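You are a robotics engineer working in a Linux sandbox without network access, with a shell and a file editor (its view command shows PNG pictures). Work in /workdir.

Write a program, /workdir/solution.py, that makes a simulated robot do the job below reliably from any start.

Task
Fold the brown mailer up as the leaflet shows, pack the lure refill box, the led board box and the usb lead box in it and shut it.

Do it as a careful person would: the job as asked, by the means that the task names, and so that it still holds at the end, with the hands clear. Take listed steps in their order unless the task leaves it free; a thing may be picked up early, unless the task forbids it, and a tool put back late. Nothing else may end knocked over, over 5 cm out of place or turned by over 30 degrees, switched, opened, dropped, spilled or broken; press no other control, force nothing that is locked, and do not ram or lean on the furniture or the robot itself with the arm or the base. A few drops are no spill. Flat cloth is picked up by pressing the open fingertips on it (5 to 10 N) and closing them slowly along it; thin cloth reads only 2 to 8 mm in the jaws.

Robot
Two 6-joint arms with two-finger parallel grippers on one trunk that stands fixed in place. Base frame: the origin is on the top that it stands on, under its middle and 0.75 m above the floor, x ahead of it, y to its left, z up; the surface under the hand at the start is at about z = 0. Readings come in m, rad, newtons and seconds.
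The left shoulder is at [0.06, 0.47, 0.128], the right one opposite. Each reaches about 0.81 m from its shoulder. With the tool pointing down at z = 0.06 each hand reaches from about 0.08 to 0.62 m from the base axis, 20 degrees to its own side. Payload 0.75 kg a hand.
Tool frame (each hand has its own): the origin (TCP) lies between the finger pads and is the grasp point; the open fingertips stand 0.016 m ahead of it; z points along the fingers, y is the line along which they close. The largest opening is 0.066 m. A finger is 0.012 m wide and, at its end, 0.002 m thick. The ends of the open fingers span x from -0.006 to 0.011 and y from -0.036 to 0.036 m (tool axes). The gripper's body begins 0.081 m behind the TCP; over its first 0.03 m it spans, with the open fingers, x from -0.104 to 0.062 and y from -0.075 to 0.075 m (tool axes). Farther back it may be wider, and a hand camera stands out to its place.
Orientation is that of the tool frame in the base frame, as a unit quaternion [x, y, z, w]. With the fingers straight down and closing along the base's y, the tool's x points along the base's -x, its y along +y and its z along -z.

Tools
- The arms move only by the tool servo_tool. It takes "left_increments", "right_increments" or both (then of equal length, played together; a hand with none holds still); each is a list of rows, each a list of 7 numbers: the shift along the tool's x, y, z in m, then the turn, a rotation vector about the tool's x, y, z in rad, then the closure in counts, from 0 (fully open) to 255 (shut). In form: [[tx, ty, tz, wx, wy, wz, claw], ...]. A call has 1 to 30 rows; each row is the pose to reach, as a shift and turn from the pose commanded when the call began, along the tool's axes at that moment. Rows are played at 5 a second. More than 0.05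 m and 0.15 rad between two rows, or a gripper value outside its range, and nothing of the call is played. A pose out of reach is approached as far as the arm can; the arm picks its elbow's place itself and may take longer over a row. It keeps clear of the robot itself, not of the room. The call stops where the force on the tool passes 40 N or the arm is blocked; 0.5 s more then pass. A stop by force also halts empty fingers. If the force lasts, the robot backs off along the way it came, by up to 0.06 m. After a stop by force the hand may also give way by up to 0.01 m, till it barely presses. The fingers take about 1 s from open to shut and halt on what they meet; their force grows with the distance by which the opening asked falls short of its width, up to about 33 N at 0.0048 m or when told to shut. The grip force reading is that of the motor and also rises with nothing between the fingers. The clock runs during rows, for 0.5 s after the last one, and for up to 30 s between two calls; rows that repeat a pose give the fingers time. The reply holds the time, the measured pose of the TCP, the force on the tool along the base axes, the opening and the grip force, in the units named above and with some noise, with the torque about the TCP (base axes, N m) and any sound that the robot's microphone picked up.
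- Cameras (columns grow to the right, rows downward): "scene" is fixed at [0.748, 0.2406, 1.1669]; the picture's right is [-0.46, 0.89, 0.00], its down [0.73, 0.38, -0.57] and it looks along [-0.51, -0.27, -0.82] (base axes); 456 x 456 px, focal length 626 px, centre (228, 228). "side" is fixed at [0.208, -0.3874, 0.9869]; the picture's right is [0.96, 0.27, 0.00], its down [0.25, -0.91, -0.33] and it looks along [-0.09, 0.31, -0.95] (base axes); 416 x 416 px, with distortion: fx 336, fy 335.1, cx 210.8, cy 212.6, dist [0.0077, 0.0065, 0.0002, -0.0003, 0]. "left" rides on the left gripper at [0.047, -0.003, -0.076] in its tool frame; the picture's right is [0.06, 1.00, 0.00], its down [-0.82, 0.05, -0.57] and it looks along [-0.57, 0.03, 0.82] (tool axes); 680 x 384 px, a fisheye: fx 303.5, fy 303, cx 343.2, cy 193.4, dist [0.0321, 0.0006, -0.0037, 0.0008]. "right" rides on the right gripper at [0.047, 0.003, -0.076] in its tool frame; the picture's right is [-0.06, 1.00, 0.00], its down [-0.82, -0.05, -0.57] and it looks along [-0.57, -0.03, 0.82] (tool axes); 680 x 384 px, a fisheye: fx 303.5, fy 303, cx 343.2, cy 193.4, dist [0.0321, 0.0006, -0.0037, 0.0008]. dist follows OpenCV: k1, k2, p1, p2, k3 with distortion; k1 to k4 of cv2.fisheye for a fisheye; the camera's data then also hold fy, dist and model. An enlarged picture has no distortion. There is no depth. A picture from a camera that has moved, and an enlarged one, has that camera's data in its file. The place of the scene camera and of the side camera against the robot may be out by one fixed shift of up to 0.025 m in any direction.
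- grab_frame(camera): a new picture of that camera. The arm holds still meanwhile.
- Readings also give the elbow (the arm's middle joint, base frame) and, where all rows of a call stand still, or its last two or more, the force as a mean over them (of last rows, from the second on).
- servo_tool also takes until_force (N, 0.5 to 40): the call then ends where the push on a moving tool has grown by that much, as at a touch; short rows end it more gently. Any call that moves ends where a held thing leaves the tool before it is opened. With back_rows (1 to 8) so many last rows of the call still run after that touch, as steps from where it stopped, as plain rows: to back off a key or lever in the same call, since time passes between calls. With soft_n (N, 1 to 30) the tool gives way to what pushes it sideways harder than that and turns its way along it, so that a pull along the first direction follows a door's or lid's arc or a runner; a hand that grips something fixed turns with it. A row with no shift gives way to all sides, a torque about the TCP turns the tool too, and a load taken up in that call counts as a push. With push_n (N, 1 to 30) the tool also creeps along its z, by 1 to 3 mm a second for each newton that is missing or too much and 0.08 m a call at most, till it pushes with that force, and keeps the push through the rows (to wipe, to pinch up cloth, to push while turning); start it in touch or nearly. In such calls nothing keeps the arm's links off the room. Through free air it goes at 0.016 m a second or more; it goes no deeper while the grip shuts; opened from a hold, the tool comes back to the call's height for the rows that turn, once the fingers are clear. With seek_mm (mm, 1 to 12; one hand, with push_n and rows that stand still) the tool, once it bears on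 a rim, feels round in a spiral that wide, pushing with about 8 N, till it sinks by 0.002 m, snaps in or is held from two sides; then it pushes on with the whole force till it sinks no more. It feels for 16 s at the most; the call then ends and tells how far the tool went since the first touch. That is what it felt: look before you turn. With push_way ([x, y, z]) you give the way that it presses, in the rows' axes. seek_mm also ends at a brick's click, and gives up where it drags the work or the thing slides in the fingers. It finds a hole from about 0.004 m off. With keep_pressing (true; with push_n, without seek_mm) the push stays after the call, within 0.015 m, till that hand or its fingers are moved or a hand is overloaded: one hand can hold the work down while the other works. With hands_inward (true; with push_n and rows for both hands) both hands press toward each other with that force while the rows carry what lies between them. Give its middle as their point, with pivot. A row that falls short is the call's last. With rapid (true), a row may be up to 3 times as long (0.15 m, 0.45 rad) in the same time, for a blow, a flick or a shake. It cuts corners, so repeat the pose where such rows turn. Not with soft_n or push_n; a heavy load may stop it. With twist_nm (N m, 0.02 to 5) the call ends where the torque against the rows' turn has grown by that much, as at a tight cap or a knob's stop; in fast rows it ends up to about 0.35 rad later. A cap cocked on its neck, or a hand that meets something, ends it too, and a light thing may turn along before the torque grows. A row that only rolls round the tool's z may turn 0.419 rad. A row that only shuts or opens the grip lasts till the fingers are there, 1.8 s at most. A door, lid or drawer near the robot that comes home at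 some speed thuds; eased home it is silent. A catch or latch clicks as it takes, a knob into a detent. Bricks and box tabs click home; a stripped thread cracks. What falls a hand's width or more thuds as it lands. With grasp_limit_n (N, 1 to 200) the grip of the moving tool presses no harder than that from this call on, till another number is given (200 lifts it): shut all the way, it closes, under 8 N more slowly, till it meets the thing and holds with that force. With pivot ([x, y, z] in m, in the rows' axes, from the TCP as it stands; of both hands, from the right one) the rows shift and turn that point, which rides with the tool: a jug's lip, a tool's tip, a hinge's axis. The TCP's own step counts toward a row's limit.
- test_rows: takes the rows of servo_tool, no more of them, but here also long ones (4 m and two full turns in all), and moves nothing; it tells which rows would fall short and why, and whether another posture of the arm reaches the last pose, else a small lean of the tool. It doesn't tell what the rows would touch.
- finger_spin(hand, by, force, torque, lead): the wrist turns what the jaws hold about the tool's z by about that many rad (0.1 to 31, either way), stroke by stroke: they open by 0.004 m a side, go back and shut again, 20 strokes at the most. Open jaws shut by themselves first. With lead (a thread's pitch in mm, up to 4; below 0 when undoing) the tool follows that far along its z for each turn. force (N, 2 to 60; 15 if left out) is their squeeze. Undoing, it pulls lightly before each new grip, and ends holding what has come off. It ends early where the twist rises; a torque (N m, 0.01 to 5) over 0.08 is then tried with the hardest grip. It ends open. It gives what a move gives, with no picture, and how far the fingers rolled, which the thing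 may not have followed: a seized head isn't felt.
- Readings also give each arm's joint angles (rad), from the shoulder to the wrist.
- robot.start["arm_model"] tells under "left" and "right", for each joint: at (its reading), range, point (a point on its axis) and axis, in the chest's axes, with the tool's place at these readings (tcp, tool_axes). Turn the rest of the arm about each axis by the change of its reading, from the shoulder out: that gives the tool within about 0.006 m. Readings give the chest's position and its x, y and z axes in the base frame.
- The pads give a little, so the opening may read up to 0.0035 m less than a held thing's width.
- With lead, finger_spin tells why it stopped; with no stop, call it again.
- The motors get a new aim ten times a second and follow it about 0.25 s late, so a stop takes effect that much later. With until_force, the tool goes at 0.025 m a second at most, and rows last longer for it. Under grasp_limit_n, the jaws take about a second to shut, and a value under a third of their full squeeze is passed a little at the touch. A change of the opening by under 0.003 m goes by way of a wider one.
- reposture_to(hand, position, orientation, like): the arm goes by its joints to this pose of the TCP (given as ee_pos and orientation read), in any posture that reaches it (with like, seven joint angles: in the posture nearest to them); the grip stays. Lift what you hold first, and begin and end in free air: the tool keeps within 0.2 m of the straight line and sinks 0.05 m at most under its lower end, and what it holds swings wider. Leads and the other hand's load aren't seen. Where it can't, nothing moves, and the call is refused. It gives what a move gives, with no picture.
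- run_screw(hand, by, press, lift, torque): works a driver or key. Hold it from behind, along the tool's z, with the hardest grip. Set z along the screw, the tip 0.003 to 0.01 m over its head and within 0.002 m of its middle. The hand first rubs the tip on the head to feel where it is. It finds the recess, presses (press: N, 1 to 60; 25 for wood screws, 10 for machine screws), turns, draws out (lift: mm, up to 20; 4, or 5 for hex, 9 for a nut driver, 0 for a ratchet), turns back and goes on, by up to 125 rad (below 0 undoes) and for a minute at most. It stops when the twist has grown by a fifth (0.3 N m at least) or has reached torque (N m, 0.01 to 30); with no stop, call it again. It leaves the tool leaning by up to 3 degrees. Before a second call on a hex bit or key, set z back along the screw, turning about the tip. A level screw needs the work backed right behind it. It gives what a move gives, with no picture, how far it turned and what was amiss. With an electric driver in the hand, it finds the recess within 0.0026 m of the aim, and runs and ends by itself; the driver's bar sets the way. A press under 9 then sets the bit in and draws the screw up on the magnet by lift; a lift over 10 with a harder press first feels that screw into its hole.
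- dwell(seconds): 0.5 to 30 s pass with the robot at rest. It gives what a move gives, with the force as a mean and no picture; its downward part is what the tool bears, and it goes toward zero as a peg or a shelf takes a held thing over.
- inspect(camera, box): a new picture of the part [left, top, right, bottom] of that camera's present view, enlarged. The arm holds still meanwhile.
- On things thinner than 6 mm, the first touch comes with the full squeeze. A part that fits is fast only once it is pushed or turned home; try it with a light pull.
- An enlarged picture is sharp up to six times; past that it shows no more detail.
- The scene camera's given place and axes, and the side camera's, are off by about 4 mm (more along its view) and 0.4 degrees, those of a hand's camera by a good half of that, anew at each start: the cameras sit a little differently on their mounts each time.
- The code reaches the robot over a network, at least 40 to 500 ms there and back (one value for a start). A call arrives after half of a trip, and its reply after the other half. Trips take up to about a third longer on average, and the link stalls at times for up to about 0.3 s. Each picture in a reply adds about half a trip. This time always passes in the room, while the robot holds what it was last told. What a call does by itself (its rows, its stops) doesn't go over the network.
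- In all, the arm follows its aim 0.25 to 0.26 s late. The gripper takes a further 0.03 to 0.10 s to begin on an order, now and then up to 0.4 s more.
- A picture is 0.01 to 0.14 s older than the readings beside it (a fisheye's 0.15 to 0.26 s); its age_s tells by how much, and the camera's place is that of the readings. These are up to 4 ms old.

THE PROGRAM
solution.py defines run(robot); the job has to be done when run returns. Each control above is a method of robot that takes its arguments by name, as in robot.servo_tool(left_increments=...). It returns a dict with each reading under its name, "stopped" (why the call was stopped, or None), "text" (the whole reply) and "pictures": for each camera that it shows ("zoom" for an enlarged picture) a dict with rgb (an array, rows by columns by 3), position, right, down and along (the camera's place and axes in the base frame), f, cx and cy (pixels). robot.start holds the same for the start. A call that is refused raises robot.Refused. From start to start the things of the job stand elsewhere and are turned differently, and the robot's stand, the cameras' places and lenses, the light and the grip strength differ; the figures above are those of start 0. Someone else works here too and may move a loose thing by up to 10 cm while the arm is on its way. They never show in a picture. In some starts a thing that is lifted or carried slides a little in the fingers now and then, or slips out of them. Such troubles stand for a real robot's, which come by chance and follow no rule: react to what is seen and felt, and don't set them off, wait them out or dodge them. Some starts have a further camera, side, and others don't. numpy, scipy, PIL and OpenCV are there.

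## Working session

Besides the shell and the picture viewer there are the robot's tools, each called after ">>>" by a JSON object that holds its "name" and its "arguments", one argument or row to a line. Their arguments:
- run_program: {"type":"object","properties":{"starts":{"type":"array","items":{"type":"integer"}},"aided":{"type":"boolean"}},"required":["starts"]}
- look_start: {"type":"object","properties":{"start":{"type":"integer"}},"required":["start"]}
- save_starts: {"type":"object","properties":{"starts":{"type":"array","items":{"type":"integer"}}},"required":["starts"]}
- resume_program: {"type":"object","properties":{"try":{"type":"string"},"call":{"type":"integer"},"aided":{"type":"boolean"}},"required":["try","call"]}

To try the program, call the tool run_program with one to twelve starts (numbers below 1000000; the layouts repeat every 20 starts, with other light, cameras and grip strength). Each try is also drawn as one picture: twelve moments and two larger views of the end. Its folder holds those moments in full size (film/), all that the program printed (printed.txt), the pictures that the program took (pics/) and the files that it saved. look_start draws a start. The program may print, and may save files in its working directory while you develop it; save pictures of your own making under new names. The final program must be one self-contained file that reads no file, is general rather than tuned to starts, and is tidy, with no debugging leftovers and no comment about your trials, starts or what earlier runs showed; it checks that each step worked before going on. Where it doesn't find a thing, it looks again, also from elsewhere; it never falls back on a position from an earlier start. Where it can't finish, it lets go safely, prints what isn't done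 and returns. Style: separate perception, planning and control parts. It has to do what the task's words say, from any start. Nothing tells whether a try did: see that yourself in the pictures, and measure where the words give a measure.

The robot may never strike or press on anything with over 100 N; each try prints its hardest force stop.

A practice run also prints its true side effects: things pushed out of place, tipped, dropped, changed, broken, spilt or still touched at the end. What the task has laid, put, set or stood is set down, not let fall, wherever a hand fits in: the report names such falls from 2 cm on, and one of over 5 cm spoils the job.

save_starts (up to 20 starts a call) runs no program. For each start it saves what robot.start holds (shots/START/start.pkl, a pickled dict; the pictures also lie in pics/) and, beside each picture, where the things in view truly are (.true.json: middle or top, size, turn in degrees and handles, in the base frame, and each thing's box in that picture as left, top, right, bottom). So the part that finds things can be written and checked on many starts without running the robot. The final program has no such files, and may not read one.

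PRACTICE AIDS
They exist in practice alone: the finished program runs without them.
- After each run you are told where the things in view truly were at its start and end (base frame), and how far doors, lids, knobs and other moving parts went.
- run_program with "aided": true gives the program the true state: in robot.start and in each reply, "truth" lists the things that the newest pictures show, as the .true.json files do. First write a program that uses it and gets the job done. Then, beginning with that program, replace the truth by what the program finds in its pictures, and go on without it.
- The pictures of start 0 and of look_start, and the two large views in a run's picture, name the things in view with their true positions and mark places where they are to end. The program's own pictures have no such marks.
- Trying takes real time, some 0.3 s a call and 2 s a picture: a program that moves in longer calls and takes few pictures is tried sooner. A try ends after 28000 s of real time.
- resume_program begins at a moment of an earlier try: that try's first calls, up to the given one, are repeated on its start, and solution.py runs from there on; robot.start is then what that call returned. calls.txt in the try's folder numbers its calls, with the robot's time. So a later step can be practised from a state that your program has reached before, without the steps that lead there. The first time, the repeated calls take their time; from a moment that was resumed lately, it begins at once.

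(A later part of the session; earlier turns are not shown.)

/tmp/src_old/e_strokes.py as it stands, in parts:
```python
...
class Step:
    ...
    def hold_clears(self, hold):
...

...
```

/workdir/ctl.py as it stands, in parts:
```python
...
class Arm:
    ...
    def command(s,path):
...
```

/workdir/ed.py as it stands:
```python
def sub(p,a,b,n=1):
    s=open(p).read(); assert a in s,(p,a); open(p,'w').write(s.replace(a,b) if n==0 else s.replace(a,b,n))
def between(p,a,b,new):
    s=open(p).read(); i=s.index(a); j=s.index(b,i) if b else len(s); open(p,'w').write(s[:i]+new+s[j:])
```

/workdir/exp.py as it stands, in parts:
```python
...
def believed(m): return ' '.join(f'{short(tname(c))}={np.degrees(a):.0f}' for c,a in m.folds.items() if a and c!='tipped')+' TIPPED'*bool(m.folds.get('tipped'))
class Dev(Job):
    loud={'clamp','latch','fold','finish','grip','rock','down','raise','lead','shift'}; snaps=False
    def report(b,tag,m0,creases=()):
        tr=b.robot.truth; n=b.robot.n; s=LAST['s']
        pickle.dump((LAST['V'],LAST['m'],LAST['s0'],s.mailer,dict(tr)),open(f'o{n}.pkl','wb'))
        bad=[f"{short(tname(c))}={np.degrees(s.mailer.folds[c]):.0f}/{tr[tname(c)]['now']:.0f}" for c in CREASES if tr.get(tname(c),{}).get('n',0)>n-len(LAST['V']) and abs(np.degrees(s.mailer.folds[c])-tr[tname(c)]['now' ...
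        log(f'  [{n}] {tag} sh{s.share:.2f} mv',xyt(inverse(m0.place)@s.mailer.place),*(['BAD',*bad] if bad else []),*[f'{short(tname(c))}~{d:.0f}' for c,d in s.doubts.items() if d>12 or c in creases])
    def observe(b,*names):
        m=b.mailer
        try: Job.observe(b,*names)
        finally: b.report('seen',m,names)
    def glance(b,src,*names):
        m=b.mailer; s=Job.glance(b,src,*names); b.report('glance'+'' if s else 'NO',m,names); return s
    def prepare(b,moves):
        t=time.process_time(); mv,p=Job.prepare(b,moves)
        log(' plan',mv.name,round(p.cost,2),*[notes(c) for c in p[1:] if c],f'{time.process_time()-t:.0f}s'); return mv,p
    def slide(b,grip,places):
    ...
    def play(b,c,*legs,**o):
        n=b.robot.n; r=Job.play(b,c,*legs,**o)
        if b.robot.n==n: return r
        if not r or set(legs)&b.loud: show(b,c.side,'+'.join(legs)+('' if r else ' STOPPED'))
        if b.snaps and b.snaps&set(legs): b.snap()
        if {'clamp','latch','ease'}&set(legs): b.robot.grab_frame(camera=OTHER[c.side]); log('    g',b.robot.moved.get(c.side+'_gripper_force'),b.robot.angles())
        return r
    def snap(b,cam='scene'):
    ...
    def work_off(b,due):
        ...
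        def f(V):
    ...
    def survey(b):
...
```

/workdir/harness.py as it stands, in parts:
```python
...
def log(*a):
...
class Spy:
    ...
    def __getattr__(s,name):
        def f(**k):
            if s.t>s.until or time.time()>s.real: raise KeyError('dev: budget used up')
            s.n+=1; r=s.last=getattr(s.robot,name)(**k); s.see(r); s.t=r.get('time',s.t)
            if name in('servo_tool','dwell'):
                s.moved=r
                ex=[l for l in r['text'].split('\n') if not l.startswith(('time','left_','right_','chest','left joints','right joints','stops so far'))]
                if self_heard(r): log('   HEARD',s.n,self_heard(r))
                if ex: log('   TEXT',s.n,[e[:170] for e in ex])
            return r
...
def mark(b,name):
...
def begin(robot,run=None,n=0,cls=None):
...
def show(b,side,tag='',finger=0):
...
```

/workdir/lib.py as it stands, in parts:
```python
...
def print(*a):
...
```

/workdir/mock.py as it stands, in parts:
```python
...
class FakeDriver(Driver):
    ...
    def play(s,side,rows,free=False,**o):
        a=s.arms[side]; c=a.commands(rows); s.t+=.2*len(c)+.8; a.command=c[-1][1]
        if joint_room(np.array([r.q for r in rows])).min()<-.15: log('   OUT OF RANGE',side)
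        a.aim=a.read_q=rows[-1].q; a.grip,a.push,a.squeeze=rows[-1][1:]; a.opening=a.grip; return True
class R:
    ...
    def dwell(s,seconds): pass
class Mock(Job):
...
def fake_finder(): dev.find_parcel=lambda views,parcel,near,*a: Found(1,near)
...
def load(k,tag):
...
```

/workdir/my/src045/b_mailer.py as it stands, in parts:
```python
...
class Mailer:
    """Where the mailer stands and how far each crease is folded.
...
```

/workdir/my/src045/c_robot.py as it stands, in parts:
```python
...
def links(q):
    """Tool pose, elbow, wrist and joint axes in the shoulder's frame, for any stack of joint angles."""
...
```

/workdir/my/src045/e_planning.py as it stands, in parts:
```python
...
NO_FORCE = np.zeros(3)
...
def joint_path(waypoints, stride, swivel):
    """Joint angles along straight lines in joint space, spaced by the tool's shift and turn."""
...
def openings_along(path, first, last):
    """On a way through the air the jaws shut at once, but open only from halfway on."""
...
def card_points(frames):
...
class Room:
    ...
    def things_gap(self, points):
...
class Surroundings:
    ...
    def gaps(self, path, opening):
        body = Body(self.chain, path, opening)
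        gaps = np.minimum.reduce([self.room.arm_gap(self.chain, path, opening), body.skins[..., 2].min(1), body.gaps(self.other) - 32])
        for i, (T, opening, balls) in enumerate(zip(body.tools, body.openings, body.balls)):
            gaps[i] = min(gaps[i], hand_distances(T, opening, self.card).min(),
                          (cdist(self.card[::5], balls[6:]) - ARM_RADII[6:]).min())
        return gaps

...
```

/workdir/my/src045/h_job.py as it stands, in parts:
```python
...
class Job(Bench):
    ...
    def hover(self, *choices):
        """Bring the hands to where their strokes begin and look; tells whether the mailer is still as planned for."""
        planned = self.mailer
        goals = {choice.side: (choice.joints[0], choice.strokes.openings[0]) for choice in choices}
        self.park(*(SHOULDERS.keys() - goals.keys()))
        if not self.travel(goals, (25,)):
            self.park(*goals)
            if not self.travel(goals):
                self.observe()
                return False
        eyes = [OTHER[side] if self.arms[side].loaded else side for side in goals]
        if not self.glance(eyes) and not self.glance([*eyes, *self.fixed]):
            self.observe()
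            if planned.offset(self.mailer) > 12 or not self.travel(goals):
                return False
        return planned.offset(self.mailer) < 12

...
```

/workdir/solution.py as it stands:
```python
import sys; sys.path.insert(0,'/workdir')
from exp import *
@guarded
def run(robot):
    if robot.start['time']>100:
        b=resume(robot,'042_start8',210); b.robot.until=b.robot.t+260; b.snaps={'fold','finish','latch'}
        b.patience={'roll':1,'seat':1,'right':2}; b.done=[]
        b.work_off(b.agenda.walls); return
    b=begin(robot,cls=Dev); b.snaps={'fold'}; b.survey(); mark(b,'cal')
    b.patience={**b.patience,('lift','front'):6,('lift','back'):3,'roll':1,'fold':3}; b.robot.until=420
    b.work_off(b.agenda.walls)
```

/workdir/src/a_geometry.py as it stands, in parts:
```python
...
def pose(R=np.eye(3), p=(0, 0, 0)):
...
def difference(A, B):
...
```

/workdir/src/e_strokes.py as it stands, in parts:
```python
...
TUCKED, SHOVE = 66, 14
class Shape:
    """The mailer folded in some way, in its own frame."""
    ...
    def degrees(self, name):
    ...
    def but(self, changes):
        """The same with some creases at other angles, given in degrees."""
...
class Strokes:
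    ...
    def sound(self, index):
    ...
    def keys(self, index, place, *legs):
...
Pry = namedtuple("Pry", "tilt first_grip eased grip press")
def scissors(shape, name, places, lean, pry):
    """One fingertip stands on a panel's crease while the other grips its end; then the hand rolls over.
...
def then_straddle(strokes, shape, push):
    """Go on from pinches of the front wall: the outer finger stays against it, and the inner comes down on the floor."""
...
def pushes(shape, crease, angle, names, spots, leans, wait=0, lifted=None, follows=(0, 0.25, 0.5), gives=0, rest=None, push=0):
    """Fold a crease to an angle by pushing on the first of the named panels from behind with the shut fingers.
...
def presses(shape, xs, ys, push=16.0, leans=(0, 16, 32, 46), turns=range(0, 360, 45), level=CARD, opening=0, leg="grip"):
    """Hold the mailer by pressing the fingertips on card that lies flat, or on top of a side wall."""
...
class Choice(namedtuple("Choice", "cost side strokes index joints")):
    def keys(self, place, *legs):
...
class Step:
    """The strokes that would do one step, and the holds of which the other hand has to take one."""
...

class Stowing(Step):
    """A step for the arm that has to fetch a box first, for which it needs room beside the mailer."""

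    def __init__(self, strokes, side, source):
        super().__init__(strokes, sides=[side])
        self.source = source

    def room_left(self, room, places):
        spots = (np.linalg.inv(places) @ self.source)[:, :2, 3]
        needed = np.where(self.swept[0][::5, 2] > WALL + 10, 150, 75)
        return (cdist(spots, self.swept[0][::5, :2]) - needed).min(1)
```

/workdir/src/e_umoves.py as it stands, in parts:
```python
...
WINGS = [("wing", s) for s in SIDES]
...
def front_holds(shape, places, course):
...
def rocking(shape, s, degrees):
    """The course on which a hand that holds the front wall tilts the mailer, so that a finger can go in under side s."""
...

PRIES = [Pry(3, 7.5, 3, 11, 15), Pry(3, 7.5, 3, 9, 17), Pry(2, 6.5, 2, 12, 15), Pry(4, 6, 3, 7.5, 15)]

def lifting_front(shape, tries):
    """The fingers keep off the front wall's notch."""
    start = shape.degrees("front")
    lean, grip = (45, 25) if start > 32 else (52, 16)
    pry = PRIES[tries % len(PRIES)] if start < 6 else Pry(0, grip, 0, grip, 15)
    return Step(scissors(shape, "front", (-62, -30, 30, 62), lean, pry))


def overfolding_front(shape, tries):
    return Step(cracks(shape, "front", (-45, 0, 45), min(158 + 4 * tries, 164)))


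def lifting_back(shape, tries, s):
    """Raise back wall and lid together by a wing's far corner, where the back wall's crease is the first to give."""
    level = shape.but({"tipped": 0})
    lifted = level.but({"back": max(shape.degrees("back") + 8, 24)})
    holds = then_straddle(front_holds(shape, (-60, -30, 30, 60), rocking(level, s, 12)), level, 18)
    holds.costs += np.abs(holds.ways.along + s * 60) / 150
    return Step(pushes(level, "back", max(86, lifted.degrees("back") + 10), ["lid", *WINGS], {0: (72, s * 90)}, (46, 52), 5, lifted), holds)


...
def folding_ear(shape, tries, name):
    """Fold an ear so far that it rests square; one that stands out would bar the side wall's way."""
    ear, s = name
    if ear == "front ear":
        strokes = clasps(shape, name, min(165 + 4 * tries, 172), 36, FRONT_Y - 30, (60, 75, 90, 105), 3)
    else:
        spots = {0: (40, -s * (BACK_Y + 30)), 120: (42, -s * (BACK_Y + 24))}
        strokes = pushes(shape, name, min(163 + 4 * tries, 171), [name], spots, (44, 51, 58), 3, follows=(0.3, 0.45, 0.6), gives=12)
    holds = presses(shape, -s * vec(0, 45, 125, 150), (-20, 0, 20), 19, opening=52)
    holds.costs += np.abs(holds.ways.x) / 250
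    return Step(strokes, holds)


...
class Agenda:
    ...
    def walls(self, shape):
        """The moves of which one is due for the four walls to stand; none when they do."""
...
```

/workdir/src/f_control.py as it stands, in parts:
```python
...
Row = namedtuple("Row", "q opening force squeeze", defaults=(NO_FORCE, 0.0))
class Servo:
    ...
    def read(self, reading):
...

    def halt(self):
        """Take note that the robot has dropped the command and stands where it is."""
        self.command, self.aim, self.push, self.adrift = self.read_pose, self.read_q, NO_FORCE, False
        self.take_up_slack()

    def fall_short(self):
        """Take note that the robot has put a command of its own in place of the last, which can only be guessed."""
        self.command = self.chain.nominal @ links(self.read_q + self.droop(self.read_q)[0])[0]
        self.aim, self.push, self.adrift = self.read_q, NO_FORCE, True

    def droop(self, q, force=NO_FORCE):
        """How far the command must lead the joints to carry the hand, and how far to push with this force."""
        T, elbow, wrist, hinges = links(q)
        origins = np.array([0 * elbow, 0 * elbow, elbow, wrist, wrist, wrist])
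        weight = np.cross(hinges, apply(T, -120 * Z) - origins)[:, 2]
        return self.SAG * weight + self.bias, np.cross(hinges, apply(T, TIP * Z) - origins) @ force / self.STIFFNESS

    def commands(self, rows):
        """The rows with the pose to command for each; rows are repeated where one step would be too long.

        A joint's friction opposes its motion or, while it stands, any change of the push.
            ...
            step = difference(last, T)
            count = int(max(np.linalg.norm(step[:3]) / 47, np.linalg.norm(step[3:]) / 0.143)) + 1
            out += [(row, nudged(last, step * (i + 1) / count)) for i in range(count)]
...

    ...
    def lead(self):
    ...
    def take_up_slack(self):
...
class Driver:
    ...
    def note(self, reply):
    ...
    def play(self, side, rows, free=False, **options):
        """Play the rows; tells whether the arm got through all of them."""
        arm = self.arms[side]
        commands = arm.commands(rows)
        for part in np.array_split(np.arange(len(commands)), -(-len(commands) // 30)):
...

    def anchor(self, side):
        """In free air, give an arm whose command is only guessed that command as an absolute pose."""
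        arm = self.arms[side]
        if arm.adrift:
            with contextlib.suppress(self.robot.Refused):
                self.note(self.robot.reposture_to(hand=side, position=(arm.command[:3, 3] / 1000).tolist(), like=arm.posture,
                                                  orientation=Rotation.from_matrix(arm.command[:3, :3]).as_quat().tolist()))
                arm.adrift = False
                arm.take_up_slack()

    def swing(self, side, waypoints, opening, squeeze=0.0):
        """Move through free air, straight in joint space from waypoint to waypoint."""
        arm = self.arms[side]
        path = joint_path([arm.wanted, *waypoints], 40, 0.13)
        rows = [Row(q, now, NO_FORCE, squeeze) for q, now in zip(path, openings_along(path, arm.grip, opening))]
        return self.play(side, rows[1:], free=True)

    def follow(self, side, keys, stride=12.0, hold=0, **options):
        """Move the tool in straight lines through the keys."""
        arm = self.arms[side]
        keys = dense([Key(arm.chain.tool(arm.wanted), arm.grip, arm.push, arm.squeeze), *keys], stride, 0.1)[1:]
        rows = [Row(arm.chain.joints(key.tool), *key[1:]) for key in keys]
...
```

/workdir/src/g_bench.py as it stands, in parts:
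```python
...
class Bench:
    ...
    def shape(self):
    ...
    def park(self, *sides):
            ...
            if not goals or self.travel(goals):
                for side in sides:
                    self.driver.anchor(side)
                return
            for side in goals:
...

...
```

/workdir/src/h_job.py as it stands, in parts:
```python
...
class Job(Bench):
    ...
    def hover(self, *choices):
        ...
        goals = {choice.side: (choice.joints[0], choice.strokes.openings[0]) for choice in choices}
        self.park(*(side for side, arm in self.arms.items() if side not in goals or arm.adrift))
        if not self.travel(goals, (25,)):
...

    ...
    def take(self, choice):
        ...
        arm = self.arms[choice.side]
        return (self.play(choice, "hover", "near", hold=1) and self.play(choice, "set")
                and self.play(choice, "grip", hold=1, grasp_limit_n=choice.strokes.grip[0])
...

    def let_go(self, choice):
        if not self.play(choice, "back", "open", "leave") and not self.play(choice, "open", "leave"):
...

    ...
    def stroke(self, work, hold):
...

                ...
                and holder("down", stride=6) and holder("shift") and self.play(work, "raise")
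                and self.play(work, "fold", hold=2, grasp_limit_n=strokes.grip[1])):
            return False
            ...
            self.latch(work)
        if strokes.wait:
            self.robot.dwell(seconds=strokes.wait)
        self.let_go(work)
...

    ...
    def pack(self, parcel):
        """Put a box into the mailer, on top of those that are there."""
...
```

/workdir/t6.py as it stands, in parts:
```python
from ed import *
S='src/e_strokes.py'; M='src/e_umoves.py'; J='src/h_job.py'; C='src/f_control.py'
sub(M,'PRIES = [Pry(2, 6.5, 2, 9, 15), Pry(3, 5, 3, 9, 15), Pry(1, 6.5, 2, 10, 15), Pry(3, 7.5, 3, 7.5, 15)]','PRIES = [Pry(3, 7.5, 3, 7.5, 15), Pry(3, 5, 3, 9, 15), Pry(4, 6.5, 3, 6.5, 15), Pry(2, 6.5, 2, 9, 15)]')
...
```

View /workdir/runs/046_start8/film.png

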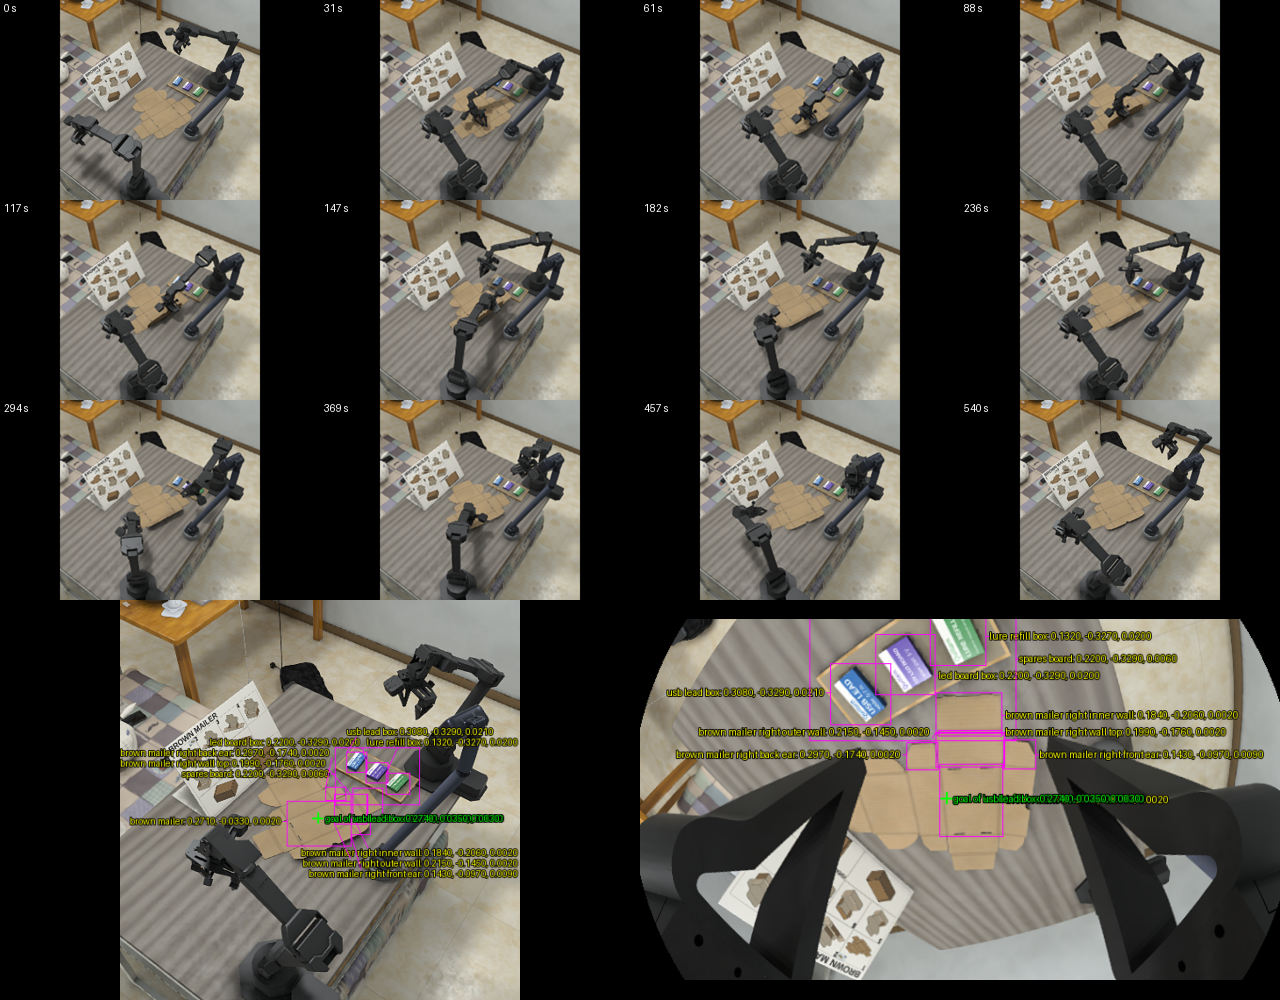

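```bash
cd /workdir; wc -l runs/046_start8/calls.txt; paste <(head -60 runs/042_start8/calls.txt) <(head -60 runs/046_start8/calls.txt) | awk 'NR%4==1'; for r in runs/0[2-4]*; do f=$(grep -o "resume(robot,'[^)]*)\|begin(robot,'[^)]*)" $r/solution.py | head -1); [ -n "$f" ] && echo $r $f $(stat -c %y $r/solution.py | cut -c6-16); done; sed -n 1,3p runs/046_start8/printed.txt; uptime
```

```text
240 runs/046_start8/calls.txt
1 2.6 s servo_tool	1 2.6 s servo_tool
5 14.2 s grab_frame	5 14.2 s grab_frame
9 26.4 s servo_tool	9 26.0 s servo_tool
13 34.0 s servo_tool	13 33.5 s servo_tool
17 38.7 s grab_frame	17 38.0 s grab_frame
21 51.4 s servo_tool	21 50.2 s servo_tool
25 58.8 s servo_tool	25 57.4 s servo_tool
29 63.1 s grab_frame	29 61.5 s grab_frame
33 71.7 s servo_tool	33 67.9 s servo_tool
37 77.8 s grab_frame	37 74.0 s grab_frame
41 84.8 s servo_tool	41 80.8 s servo_tool
45 92.0 s inspect	45 87.9 s inspect
49 101.6 s servo_tool	49 97.3 s servo_tool
53 110.8 s servo_tool	53 106.1 s servo_tool
57 128.0 s grab_frame	57 122.8 s grab_frame
runs/020_start8 begin(robot,'018_start8',41) 12-21 19:32
runs/021_start8 begin(robot,'020',49) 12-21 19:38
runs/022_start8 begin(robot,'020',49) 12-21 19:41
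runs/023_start8 begin(robot,'022',87) 12-21 19:45
runs/024_start8 resume(robot,'020',49) 12-21 20:03
runs/025_start8 resume(robot,'024',74) 12-21 20:41
runs/026_start8 resume(robot,'024',74) 12-21 20:54
runs/027_start8 resume(robot,'024',74) 12-21 21:00
runs/028_start8 resume(robot,'024',74) 12-21 21:35
runs/029_start8 resume(robot,'024',74) 12-21 21:38
runs/030_start8 resume(robot,'024',74) 12-21 21:40
runs/046_start8 resume(robot,'042_start8',210) 12-22 07:04
runs/047_start4 resume(robot,'042_start8',210) 12-22 07:28
 07:56:05 up  8:26,  0 users,  load average: 0.00, 0.00, 0.00
```

```bash
cd /workdir; paste <(head -210 runs/042_start8/calls.txt) <(head -210 runs/046_start8/calls.txt) | awk '{a=$2-p;b=$6-q;p=$2;q=$6; if ((a-b)>0.15||(b-a)>0.15) printf "%d %s %.1f %.1f | ",$1,$4,a,b} END{print p,q}'; echo; paste <(head -74 runs/024_start8/calls.txt) <(head -74 runs/025_start8/calls.txt) | awk '{a=$2-p;b=$6-q;p=$2;q=$6; if ((a-b)>0.15||(b-a)>0.15) printf "%d %s %.1f %.1f | ",$1,$4,a,b} END{print p,q}'; W=150 ./lg 042 8 | head -24
```

```text
7 servo_tool 2.3 2.0 | 9 servo_tool 1.4 1.2 | 21 servo_tool 2.0 1.5 | 29 grab_frame 0.3 0.1 | 32 servo_tool 1.9 1.5 | 33 servo_tool 2.7 0.9 | 35 inspect 0.3 0.1 | 36 servo_tool 2.8 3.0 | 44 servo_tool 3.2 3.0 | 52 servo_tool 1.8 1.4 | 55 dwell 11.1 10.7 | 60 servo_tool 4.3 3.9 | 64 servo_tool 1.9 2.2 | 85 servo_tool 1.0 0.8 | 98 servo_tool 6.7 5.8 | 100 servo_tool 2.7 1.5 | 101 servo_tool 1.9 1.5 | 102 servo_tool 2.8 1.1 | 103 servo_tool 2.7 1.4 | 111 servo_tool 1.1 0.9 | 118 servo_tool 2.4 2.2 | 128 servo_tool 1.1 0.9 | 131 servo_tool 6.0 5.5 | 135 servo_tool 2.4 2.2 | 139 servo_tool 9.7 9.5 | 140 servo_tool 4.1 3.6 | 141 grab_frame 0.4 0.2 | 149 servo_tool 5.6 1.8 | 155 servo_tool 2.0 1.1 | 156 servo_tool 5.7 1.0 | 159 servo_tool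 4.1 1.0 | 171 servo_tool 2.1 1.0 | 175 servo_tool 4.2 3.6 | 181 servo_tool 3.5 1.1 | 182 grab_frame 0.4 0.2 | 187 servo_tool 2.2 1.0 | 188 servo_tool 6.2 1.0 | 191 servo_tool 3.5 1.6 | 196 servo_tool 4.0 3.7 | 200 servo_tool 3.0 2.1 | 207 servo_tool 2.5 1.5 | 493.1 451.8

54 servo_tool 2.1 1.9 | 62 servo_tool 2.1 1.9 | 66 servo_tool 2.5 2.3 | 317.6 316.8
== cal call 2 t=5 cpu=1 |  | [206, -16, 2] -109 t0
 plan ('lift', 'front') 0.12 R:alo=62,asi=0,fli=1 1s
  [5] glance sh1.00 mv [-1.8  0.1  0. ]
[8] grip r tip [-60.  -88.2   0.6] err [ 3.7 -4.8 -1.2] F [-3. -6. 21.] op 59.6
[9] raise r tip [-59.3 -87.1   1.8] err [ 4.4 -3.8 -1.3] F [-7. -6. 12.] op 59.2
    snap 10 | FW=2 | [208, -18, 2] -108 t0
[11] fold r tip [-59.4 -70.   21.9] err [ 3.9  1.2 -7.6] F [12. -4. 19.] op 52.7
    snap 12 | FW=2 | [212, -19, 2] -108 t0
  [15] glance sh0.97 mv [-1.5 12.2 -0.5] FW~1
==  call 15 t=34 cpu=2 | FW=2 | [219, -19, 2] -109 t0
 plan ('lift', 'front') 0.14 R:alo=62,asi=0,fli=1 0s
  [17] glance sh1.00 mv [-1.3  0.8 -0.1]
[20] grip r tip [-61.9 -91.5   0.6] err [ 1.9 -7.9 -0.6] F [-10.  -7.  21.] op 64.0
[21] raise r tip [-58.7 -84.7   1.9] err [ 5.  -1.4 -1.3] F [-0. -3.  6.] op 60.1
    snap 22 | FW=3 | [222, -23, 2] -109 t0
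[23] fold r tip [-59.2 -70.8  25.3] err [ 4.3  0.8 -3.8] F [ 9. -5. 20.] op 58.8
    snap 24 | FW=49 | [225, -23, 2] -110 t0
  [27] glance sh0.98 mv [ 2.   7.2 -0.4] FW~1
== FW=20 call 27 t=59 cpu=3 | FW=21 | [226, -23, 2] -110 t0
 plan ('lift', 'front') 0.01 R:alo=30,asi=0,fli=1 0s
  [29] glance sh0.98 mv [-0.2  1.4  0.1]
[32] grip r tip [-28.3 -79.2   1.8] err [ 3.3  4.8 -1.2] F [-6. -3. 13.] op 45.7
   TEXT 33 ['stopped in row 9 (right hand): the held thing left the tool; the commanded pose is now the measured one']
[34] fold r tip [-31.3 -66.3  19.9] err [ 0.3  6.7 -6.4] F [10. -3. 17.] op 42.7
```

```bash
cd /workdir; sed -n 72,92p runs/047_start4/calls.txt | tr '\n' '|'; echo; grep -n "TEXT 7[6-9]\|TEXT 8" runs/047_start4/out.txt | cut -c1-250; python3 - <<'EOF'
from exp import *
for n in (67,90,101,124,146):
    b,tr=pickle.load(open(f'runs/047_start4/st/{n}.pkl','rb'))
    for s,a in b.arms.items(): print(n,s,a.adrift,'bias',(a.bias*1e3).round(0),'cmd-read',difference(a.read_pose,a.command).round(3)*[1,1,1,57,57,57],'lead',(a.lead()*1e3).round(0))
for n in (245,279,295,327):
    b,tr=pickle.load(open(f'runs/043_start8/st/{n}.pkl','rb'))
    a=b.arms['right']; print(n,'bias',(a.bias*1e3).round(0),'lead',(a.lead()*1e3).round(0))
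EOF
```

```text
72 162.9 s servo_tool|73 165.6 s servo_tool|74 165.8 s grab_frame|75 166.4 s inspect|76 171.7 s servo_tool|77 173.7 s servo_tool|78 177.5 s servo_tool|79 181.3 s servo_tool|80 186.0 s servo_tool|81 189.8 s servo_tool|82 190.1 s grab_frame|83 190.5 s grab_frame|84 193.0 s servo_tool|85 194.9 s servo_tool|86 196.9 s servo_tool|87 200.1 s servo_tool|88 200.4 s grab_frame|89 200.9 s grab_frame|90 201.4 s inspect|91 206.7 s servo_tool|92 210.2 s servo_tool|
53:   TEXT 76 ['left hand out of reach, approached as far as the arm can: row 19 (row 19: the arm would meet the other arm; short by 0.024 m and 0.07 rad)', 'stopped in row 19 (left hand): the arm was blocked (arm near the other arm); the commanded p
67 left False bias [  7.   5.  11.  -7. -10.   6.] cmd-read [0.  0.1 0.  0.  0.  0. ] lead [-7.  1. -3.  7. 10. -5.]
67 right False bias [-0. 12. 11.  2. -8.  3.] cmd-read [ 1.89  2.36 12.52  2.   -0.51  0.06] lead [ -4. -23. -10.   1.   5.  -8.]
90 left False bias [ 7. 12. 12. -5. -7.  5.] cmd-read [-0.37 -0.38  5.97 -0.34 -0.34 -0.23] lead [-8.  1. -8.  6. 13. -2.]
90 right False bias [ 2. 12.  4. -6. -5.  4.] cmd-read [ 4.75 -2.49  7.2  -1.31 -1.6   0.06] lead [ -1. -22. -17. -15.   2.  16.]
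101 left False bias [10. 16. 10. -5. -4.  8.] cmd-read [ 5.25 -6.03 -4.41  2.    1.14 -0.06] lead [18. 27. -8. -5. 13. 15.]
101 right False bias [ 3. 13.  7. -7. -4.  3.] cmd-read [ 2.35  1.58 17.96  1.08 -1.54  0.11] lead [ -1. -15. -18.  -4.  14.   2.]
124 left False bias [11. 23.  7. -6. -1.  7.] cmd-read [ 2.35 -4.7  -4.    1.71  1.08  0.17] lead [ 1. 11. -2. -2. 10. -2.]
124 right False bias [  6.  16.   1. -10.  -3.   7.] cmd-read [ 0.78  2.17  4.97 -0.51 -0.34  0.06] lead [ 12.   7. -23.  -2.  19.   3.]
146 left False bias [ 8. 26. 11. -9. -4.  4.] cmd-read [-1.79  0.47  1.06 -0.34  0.85 -0.4 ] lead [ -4. -16.   2. -13.  -2.  15.]
146 right False bias [  6.  16.   0. -10.  -4.   9.] cmd-read [ 3.77 -1.24  5.38 -0.74 -1.54  0.  ] lead [ -5. -21.  -7.  -7.  -0.   4.]
245 bias [-5. 17. -1.  7.  8. -4.] lead [  2. -26.   5.   2.   3.  -1.]
279 bias [-4. 27.  1.  9. 12. -9.] lead [32. -4.  3.  2.  2. -4.]
295 bias [ -1.  31.   1.  10.  11. -12.] lead [ 31. -17.  13.  10.  -7. -10.]
327 bias [  6.  38.   7.  10.   9. -14.] lead [ 24. -14.  -5.   2.   6.  -2.]
```

```bash
cd /workdir; python3 - <<'EOF'
from exp import *
for r,ns,s in (('047_start4',(14,25,36,47,57,67),'left'),('043_start8',(73,83,94,104),'left'),('042_start8',(15,27,38,48,58),'left')):
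  for n in ns:
    b,tr=pickle.load(open(f'runs/{r}/st/{n}.pkl','rb')); a=b.arms[s]
    print(r,n,a.read_pose[:3,3].round(1),'cmd-read',(a.command-a.read_pose)[:3,3].round(1))
EOF
grep -h "stopped in row" runs/0*/out.txt | sed 's/.*stopped in row [0-9]* ([a-z]* hand)//' | cut -c1-60 | sed 's/[0-9][0-9]* N/N/' | sort | uniq -c | sort -rn | head; grep -B1 -A1 reposture runs/016_start8/calls.txt runs/013_start8/calls.txt| head -12
```

```text
047_start4 14 [110.8 318.4 375.6] cmd-read [ 2.3 -2.5 -3.6]
047_start4 25 [110.9 318.  375.5] cmd-read [ 2.2 -2.1 -3.5]
047_start4 36 [111.  317.9 375.4] cmd-read [ 2.1 -2.  -3.4]
047_start4 47 [111.  317.8 375.3] cmd-read [0. 0. 0.]
047_start4 57 [111.  317.7 375.3] cmd-read [0.  0.1 0. ]
047_start4 67 [111.  317.7 375.3] cmd-read [0.  0.1 0. ]
043_start8 73 [198.  439.1 371.7] cmd-read [ 1.1 -0.3 -1.9]
043_start8 83 [197.9 439.4 372.3] cmd-read [ 1.2 -0.6 -2.5]
043_start8 94 [197.9 439.4 372.3] cmd-read [0. 0. 0.]
043_start8 104 [197.9 439.4 372.3] cmd-read [0. 0. 0.]
042_start8 15 [199.4 438.6 371.5] cmd-read [-0.3  0.2 -1.7]
042_start8 27 [198.4 438.9 371.8] cmd-read [ 0.7 -0.1 -2. ]
042_start8 38 [198.1 439.  371.9] cmd-read [0.1 0.  0. ]
042_start8 48 [198.  439.1 372.1] cmd-read [ 0.2 -0.1 -0.2]
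042_start8 58 [197.9 439.1 371.8] cmd-read [ 0.3 -0.1  0.1]
     63 : the force on the tool passed its limit at N (the readin
     15 : the held thing left the tool; the commanded pose is now th
      1 : the arm was blocked; the commanded pose is now the measure
      1 : the arm was blocked (arm near the other arm); the commande
runs/016_start8/calls.txt:1 2.3 s reposture_to
runs/016_start8/calls.txt:2 4.5 s reposture_to
runs/016_start8/calls.txt-3 5.8 s dwell
runs/016_start8/calls.txt-4 6.2 s grab_frame
runs/016_start8/calls.txt:5 8.3 s reposture_to
runs/016_start8/calls.txt-6 9.6 s dwell
runs/016_start8/calls.txt-7 10.0 s grab_frame
runs/016_start8/calls.txt:8 12.2 s reposture_to
runs/016_start8/calls.txt-9 13.6 s dwell
runs/016_start8/calls.txt-10 14.0 s grab_frame
runs/016_start8/calls.txt:11 16.3 s reposture_to
runs/016_start8/calls.txt-12 17.6 s dwell
```

```bash
cd /workdir; cat > /tmp/e2.py <<'EOF'
from ed import *
S='src/e_strokes.py'; U='src/e_umoves.py'; C='src/f_control.py'; B='src/g_bench.py'; J='src/h_job.py'; P='src/e_planning.py'
between(C,"    def halt(self):","    def droop",'''    def halt(self):
        """Take note that the robot has dropped the command for the pose at that moment, from which the arm may have sunk since."""
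        self.adrift |= np.linalg.norm(difference(self.command, self.read_pose)[:3]) > 2.5
        self.command, self.aim, self.push = self.read_pose, self.read_q, NO_FORCE
        self.take_up_slack()

    def fall_short(self):
        """Take note that the robot has put a command of its own in place of the last, which can only be guessed."""
        self.command = self.chain.nominal @ links(self.read_q + self.droop(self.read_q)[0])[0]
        self.aim, self.push, self.adrift = self.read_q, NO_FORCE, True

''')
sub(C,"def commands(self, rows):","def commands(self, rows, rapid=False):")
sub(C,"np.linalg.norm(step[3:]) / 0.143)) + 1","np.linalg.norm(step[3:]) / 0.143) / (3 if rapid else 1)) + 1")
sub(C,"commands = arm.commands(rows)","commands = arm.commands(rows, options.get(\"rapid\"))")
between(C,"    def anchor(self","    def follow(self",'''    def anchor(self, side):
        """In free air, give an arm whose command is only guessed that command as an absolute pose."""
        arm = self.arms[side]
        with contextlib.suppress(self.robot.Refused):
            self.note(self.robot.reposture_to(hand=side, position=(arm.command[:3, 3] / 1000).tolist(), like=arm.posture,
                                              orientation=Rotation.from_matrix(arm.command[:3, :3]).as_quat().tolist()))
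            arm.adrift = False
            arm.take_up_slack()

    def swing(self, side, waypoints, opening):
        """Move through free air, straight in joint space from waypoint to waypoint; an empty hand hurries between them."""
        arm, path = self.arms[side], []
        if arm.adrift:
            self.anchor(side)
        for ends in zip([arm.wanted, *waypoints], waypoints):
            leg = joint_path(ends, 40, 0.13)[1:]
            path += [q for i, q in enumerate(leg) if arm.loaded or i % 2 == 0 or i >= len(leg) - 2]
        rows = [Row(q, now) for q, now in zip(path, openings_along(path, arm.grip, opening))]
        return self.play(side, rows, free=True, rapid=not arm.loaded)

''')
sub(B,'''                for side in sides:
                    self.driver.anchor(side)
''','')
sub(J,"self.park(*(side for side, arm in self.arms.items() if side not in goals or arm.adrift))","self.park(*(SHOULDERS.keys() - goals.keys()))")
sub(P,"body.gaps(self.other) - 32]","body.gaps(self.other) - 50]")
sub(U,"max(86, lifted","max(95, lifted")
sub(U,"(46, 52), 5, lifted)","(46, 52), 3, lifted)")
sub(U,"PRIES = [Pry(3, 7.5, 3, 11, 15), Pry(3, 7.5, 3, 9, 17), Pry(2, 6.5, 2, 12, 15), Pry(4, 6, 3, 7.5, 15)]","PRIES = [Pry(2, 6.5, 2, 12, 15), Pry(1, 6.5, 2, 14, 17), Pry(2, 5, 1.5, 10, 15), Pry(3, 7.5, 3, 7.5, 15)]")
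sub(U,'''    return Step(scissors(shape, "front", (-62, -30, 30, 62), lean, pry))''','''    step = Step(scissors(shape, "front", (-62, -30, 30, 62), lean, pry))
    if start < 6:
        step.moving = np.vstack([step.moving, card_points(shape.frames) + (SHOVE + 5) * Y])
    return step''')
sub(U,'(60, 75, 90, 105), 3)','(60, 75, 90, 105), 1)')
sub(U,'(44, 51, 58), 3, follows','(44, 51, 58), 1, follows')
between(J,'        return (self.play(choice, "hover", "near", hold=1) and','    def let_go','''        limit, *_ = choice.strokes.grip
        stages = [["set"], ["grip"]] if limit < 200 else [["set", "grip"]]
        return (self.play(choice, "hover", "near", hold=1) and all(self.play(choice, *legs) for legs in stages[:-1])
                and self.play(choice, *stages[-1], hold=1, grasp_limit_n=limit) and (arm.grip != CARD or 0.3 < arm.opening < 8))

''')
sub(J,'''                and self.play(work, "fold", hold=2, grasp_limit_n=strokes.grip[1])):''','''                and self.play(work, "fold", hold=2 + 5 * min(strokes.wait, 1), grasp_limit_n=strokes.grip[1])):''')
sub(J,'''        if strokes.wait:
            self.robot.dwell(seconds=strokes.wait)''','''        if strokes.wait > 1:
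            self.robot.dwell(seconds=strokes.wait - 1)''')
sub(J,">= 9:",">= 18:")
sub('mock.py',"c=a.commands(rows);","c=a.commands(rows,o.get('rapid'));")
sub('harness.py',"if name in('servo_tool','dwell'):","if name=='reposture_to': log('   anchor',s.n,k['hand'],(vec(*r[k['hand']+'_ee_pos'])-k['position'])*1000)\n            if name in('servo_tool','dwell'):")
EOF
python3 -c "exec(open('/tmp/e2.py').read())"; timeout 400 python3 mock.py 8 9 | cut -c1-250 & timeout 400 python3 mock.py 4 0 | cut -c1-250; wait
```

```text
4 TROUBLE the arms cannot get at the mailer to lift back | FW=92 [ 269. -150.  112.] slides 0 sim 78 cpu 4 0.3 0.4 0.4 0.4
0 TROUBLE the arms cannot get at the mailer to lift front |  [  86. -189.   33.] slides 0 sim 5 cpu 1
8 TROUBLE the arms cannot get at the mailer to lift back | FW=92 [ 206.  -16. -109.] slides 0 sim 85 cpu 5 0.2 0.3 0.6 0.0
9 TROUBLE the arms cannot get at the mailer to lift back | FW=92 [167. 205. -85.] slides 1 sim 93 cpu 4 1.8 1.2 0.1 0.0
```

```bash
cd /workdir; cat > /tmp/e3.py <<'EOF'
from ed import *
S='src/e_strokes.py'; U='src/e_umoves.py'
between(U,'    step = Step(scissors(shape, "front"','\n\ndef overfolding_front','''    return (Shoving if start < 6 else Step)(scissors(shape, "front", (-62, -30, 30, 62), lean, pry))
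''')
sub(S,"class Stowing(Step):",'''class Shoving(Step):
    """A step that pushes the flat blank some way toward its lid, where it must not run into board or leaflet."""

    def room_left(self, room, places):
        ahead = EDGES.point[(EDGES.outward[:, 1] > 0.3) & ~EDGES.crease][::3] + (SHOVE + 5) * Y
        gaps = room.things_gap(ahead @ np.swapaxes(places[:, :3, :3], 1, 2) + places[:, None, :3, 3])
        return np.minimum(super().room_left(room, places), gaps.min(1) + 6)


class Stowing(Step):''')
EOF
python3 -c "exec(open('/tmp/e3.py').read())"; python3 - <<'EOF'
from exp import *
sh=Shape(Mailer(np.eye(4)).folds).but({'front':85}); lv=sh.but({'tipped':0}); lifted=lv.but({'back':24})
for ang in (86,90,95,100):
  for leans in ((46,52),(40,46,52,58)):
    st=pushes(lv,'back',ang,['lid',*WINGS],{0:(72,90)},leans,3,lifted); ok=[i for i in range(len(st.ways)) if st.sound(i)]
    h=then_straddle(front_holds(sh,(-60,-30,30,60),rocking(lv,1,12)),lv,18); S=Step(st,h)
    print(ang,leans,len(st.ways),len(ok),sum(bool(S.hold_clears(i)) for i in range(len(h.ways))),len(h.ways))
EOF
```

```text
86 (46, 52) 72 48 24 72
86 (40, 46, 52, 58) 144 69 24 72
90 (46, 52) 72 48 0 72
90 (40, 46, 52, 58) 144 69 0 72
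95 (46, 52) 72 48 0 72
95 (40, 46, 52, 58) 144 69 0 72
100 (46, 52) 72 48 0 72
100 (40, 46, 52, 58) 144 69 0 72
```

```bash
cd /workdir; python3 - <<'EOF'
from ed import *
U='src/e_umoves.py'
between(U,'    return Step(pushes(level, "back"','\n\ndef overfolding_back','''    angle = max(86, lifted.degrees("back") + 10)
    return Step(pushes(level, "back", angle, ["lid", *WINGS], {0: (72, s * 90)}, (46, 52), 3, lifted, push=11), holds)
''')
EOF
timeout 400 python3 mock.py 8 9 | cut -c1-250 & timeout 400 python3 mock.py 4 0 | cut -c1-250; wait
```

```text
8 ok [386. -76.  71.] slides 8 sim 758 cpu 43 0.2 0.3 0.6 0.0 0.7 1.6 1.1 0.8 0.7 1.0 0.7 0.3 0.0 0.0 0.4 0.0 0.0 |3| 0.0 0.0 0.0 |5| 0.1 0.1 1.0 0.3
9 ok [287.   5.  55.] slides 9 sim 767 cpu 34 1.8 1.2 0.1 0.0 0.7 1.4 1.2 0.6 0.9 0.7 0.6 1.0 0.0 0.0 0.4 0.0 0.0 |7| 0.0 0.0 0.0 |9| 1.4 0.5 0.7 1.0
4 ok [ 369. -130.   72.] slides 11 sim 809 cpu 48 0.3 0.4 0.4 0.4 0.7 1.5 1.1 1.0 1.5 1.2 2.0 1.0 0.0 0.0 0.4 0.0 0.0 |7| 0.0 0.0 0.0 |8| 0.1 0.1 1.7 0.2
0 ok [ 206. -149.   93.] slides 12 sim 845 cpu 34 1.0 0.8 1.0 0.5 0.8 1.9 1.3 1.0 2.0 1.1 1.6 0.5 0.0 0.0 1.6 0.0 0.0 |9| 0.2 0.0 0.0 |10| 0.7 0.2 0.6 1.4
```

```bash
cd /workdir; python3 - <<'EOF'
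from ed import *
sub('exp.py',"        n=b.robot.n; r=Job.play(b,c,*legs,**o)\n","""        n=b.robot.n
        if b.current[0] in b.split and legs==('fold',):
            ks=c.keys(b.mailer.place,'fold')
            for i in range(0,len(ks)-2,2):
                if not b.driver.follow(c.side,ks[i:i+2],9): log('   split stopped'); return False
                show(b,c.side,f'part{i}'); b.snap()
            r=b.driver.follow(c.side,ks[i+2:],9,**o)
        else: r=Job.play(b,c,*legs,**o)
""")
sub('exp.py',"t=time.process_time(); mv,p=Job.prepare(b,moves)\n","t=time.process_time(); mv,p=Job.prepare(b,moves); b.current=mv.name\n")
sub('exp.py',"snaps=False\n","snaps=False; current=('',); split=('close',)\n")
open('exp.py','a').write('''
def attempt(f,*a):
    try: f(*a); return True
    except KeyError: raise
    except Exception as e: log('FAILED',repr(e) if isinstance(e,Trouble) else traceback.format_exc()[-900:])
def bare_tuck(shape,tries):
    st=_ft(shape,tries); return Step(st.strokes,presses(shape,(-150,-125,125,150),(-20,0),16,opening=52))
_ft=dev.folding_tuck
def only_walls(b): return lambda sh:[m for m in b.agenda.walls(sh) if m.name[0] in('lift','overfold')]
def late(b,parcels=PARCELS):
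    b.snaps={'fold'}
    for p in parcels:
        attempt(b.pack,p); mark(b,p.name)
    for _ in range(4):
        if attempt(b.work_off,b.agenda.lid) or not b.stuck or b.stuck[0]=='close': break
        b.agenda.tries[b.stuck]=100; b.stuck=None
    b.observe(); b.snap(); b.robot.dwell(seconds=10); b.snap(); mark(b,'END '+believed(b.mailer))
''')
EOF
cat > /tmp/m.py <<'EOF'
import sys; sys.path.insert(0,'/workdir')
import os; os.environ['V']='1'
from mock import *
import mock
b=mock.Mock(4); fake_finder(); dev.folding_tuck=bare_tuck
b.work_off(only_walls(b))
for p in PARCELS: b.pack(p)
b.work_off(b.agenda.lid); print(believed(b.mailer))
EOF
timeout 200 python3 /tmp/m.py 2>&1 | tail -14 | cut -c1-150
cat > solution.py <<'EOF'
import sys; sys.path.insert(0,'/workdir')
from exp import *
@guarded
def run(robot):
    full=abs(robot.start['pictures']['scene']['position'][0]-FULL)<.002
    b=begin(robot,cls=Dev); b.survey(); mark(b,'cal'); b.robot.real=time.time()+2700
    b.patience={('lift','front'):8,('lift','back'):3,'roll':1,'fold':3,'seat':2,'close':2}; b.robot.until=900
    if full:
        b.snaps={'finish'}
        b.work_off(lambda sh:(b.snaps.add('fold') if b.agenda.tries['right','back'] else None) or b.agenda.walls(sh)); late(b)
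    else:
        dev.folding_tuck=bare_tuck
        b.work_off(only_walls(b)); late(b)
EOF
python3 -c "
import pickle
for k in (8,4): print(pickle.load(open(f'shots/{k}/start.pkl','rb'))['pictures']['scene']['position'])"; ls my/cal
```

```text
 plan ('lift', 'back') 0.67 R:azi=135,lea=52,rol=315,fol=0,ris=0 L:alo=60,asi=0,fli=1 2s t=94
 slide R:alo=40,asi=0,fli=1 [269.  10. 162.] -> [ 309. -150.  -58.] 15
 plan ('overfold', 'back') 1.53 L:azi=120,lea=68,rol=270,fol=0.25,ris=0 R:x=158,y=0,azi=0,lea=40,rol=180 3s t=156
 slide R:alo=40,asi=0,fli=1 [ 309. -150.  -58.] -> [189. -10. -58.] 8
 plan ('pack', 'lure refill box') 0.0 L:asi=20,fli=1 2s t=204
 plan ('pack', 'led board box') 0.0 L:asi=20,fli=1 0s t=233
 plan ('pack', 'usb lead box') 0.0 L:asi=20,fli=1 0s t=261
 plan ('fold', ('wing', 1)) 2.0 R:asi=30,swi=0,fli=-1 L:alo=46,asi=-12,fli=1 0s t=289
 slide R:alo=40,asi=0,fli=1 [189. -10. -58.] -> [189. -70. -98.] 5
 plan ('fold', ('wing', -1)) 0.09 L:asi=15,swi=0,fli=1 R:alo=-46,asi=0,fli=1 2s t=336
 plan ('fold', 'tuck') 0.25 R:alo=40,asi=15,fli=-1 L:x=-150,y=-20,azi=90,lea=0,rol=180 0s t=362
 plan ('close', 'lid') 1.79 L:alo=0,asi=30,fli=-1 R:x=30,lea=50,fli=-1 0s t=388
  no travel ['right', 'left'] ((25,),) 3
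FW=92 BW=84 L=96 TF=90 LLW=91 RLW=91
[-0.3807  0.8636  1.509 ]
[0.5757 0.6915 0.596 ]
-381_864_1509.pkl
576_692_596.pkl
```

```bash
cd /workdir; sed -i 's/-FULL)/+0.3807)/' solution.py; python3 -c "import solution"
```

```text
(no output)
```

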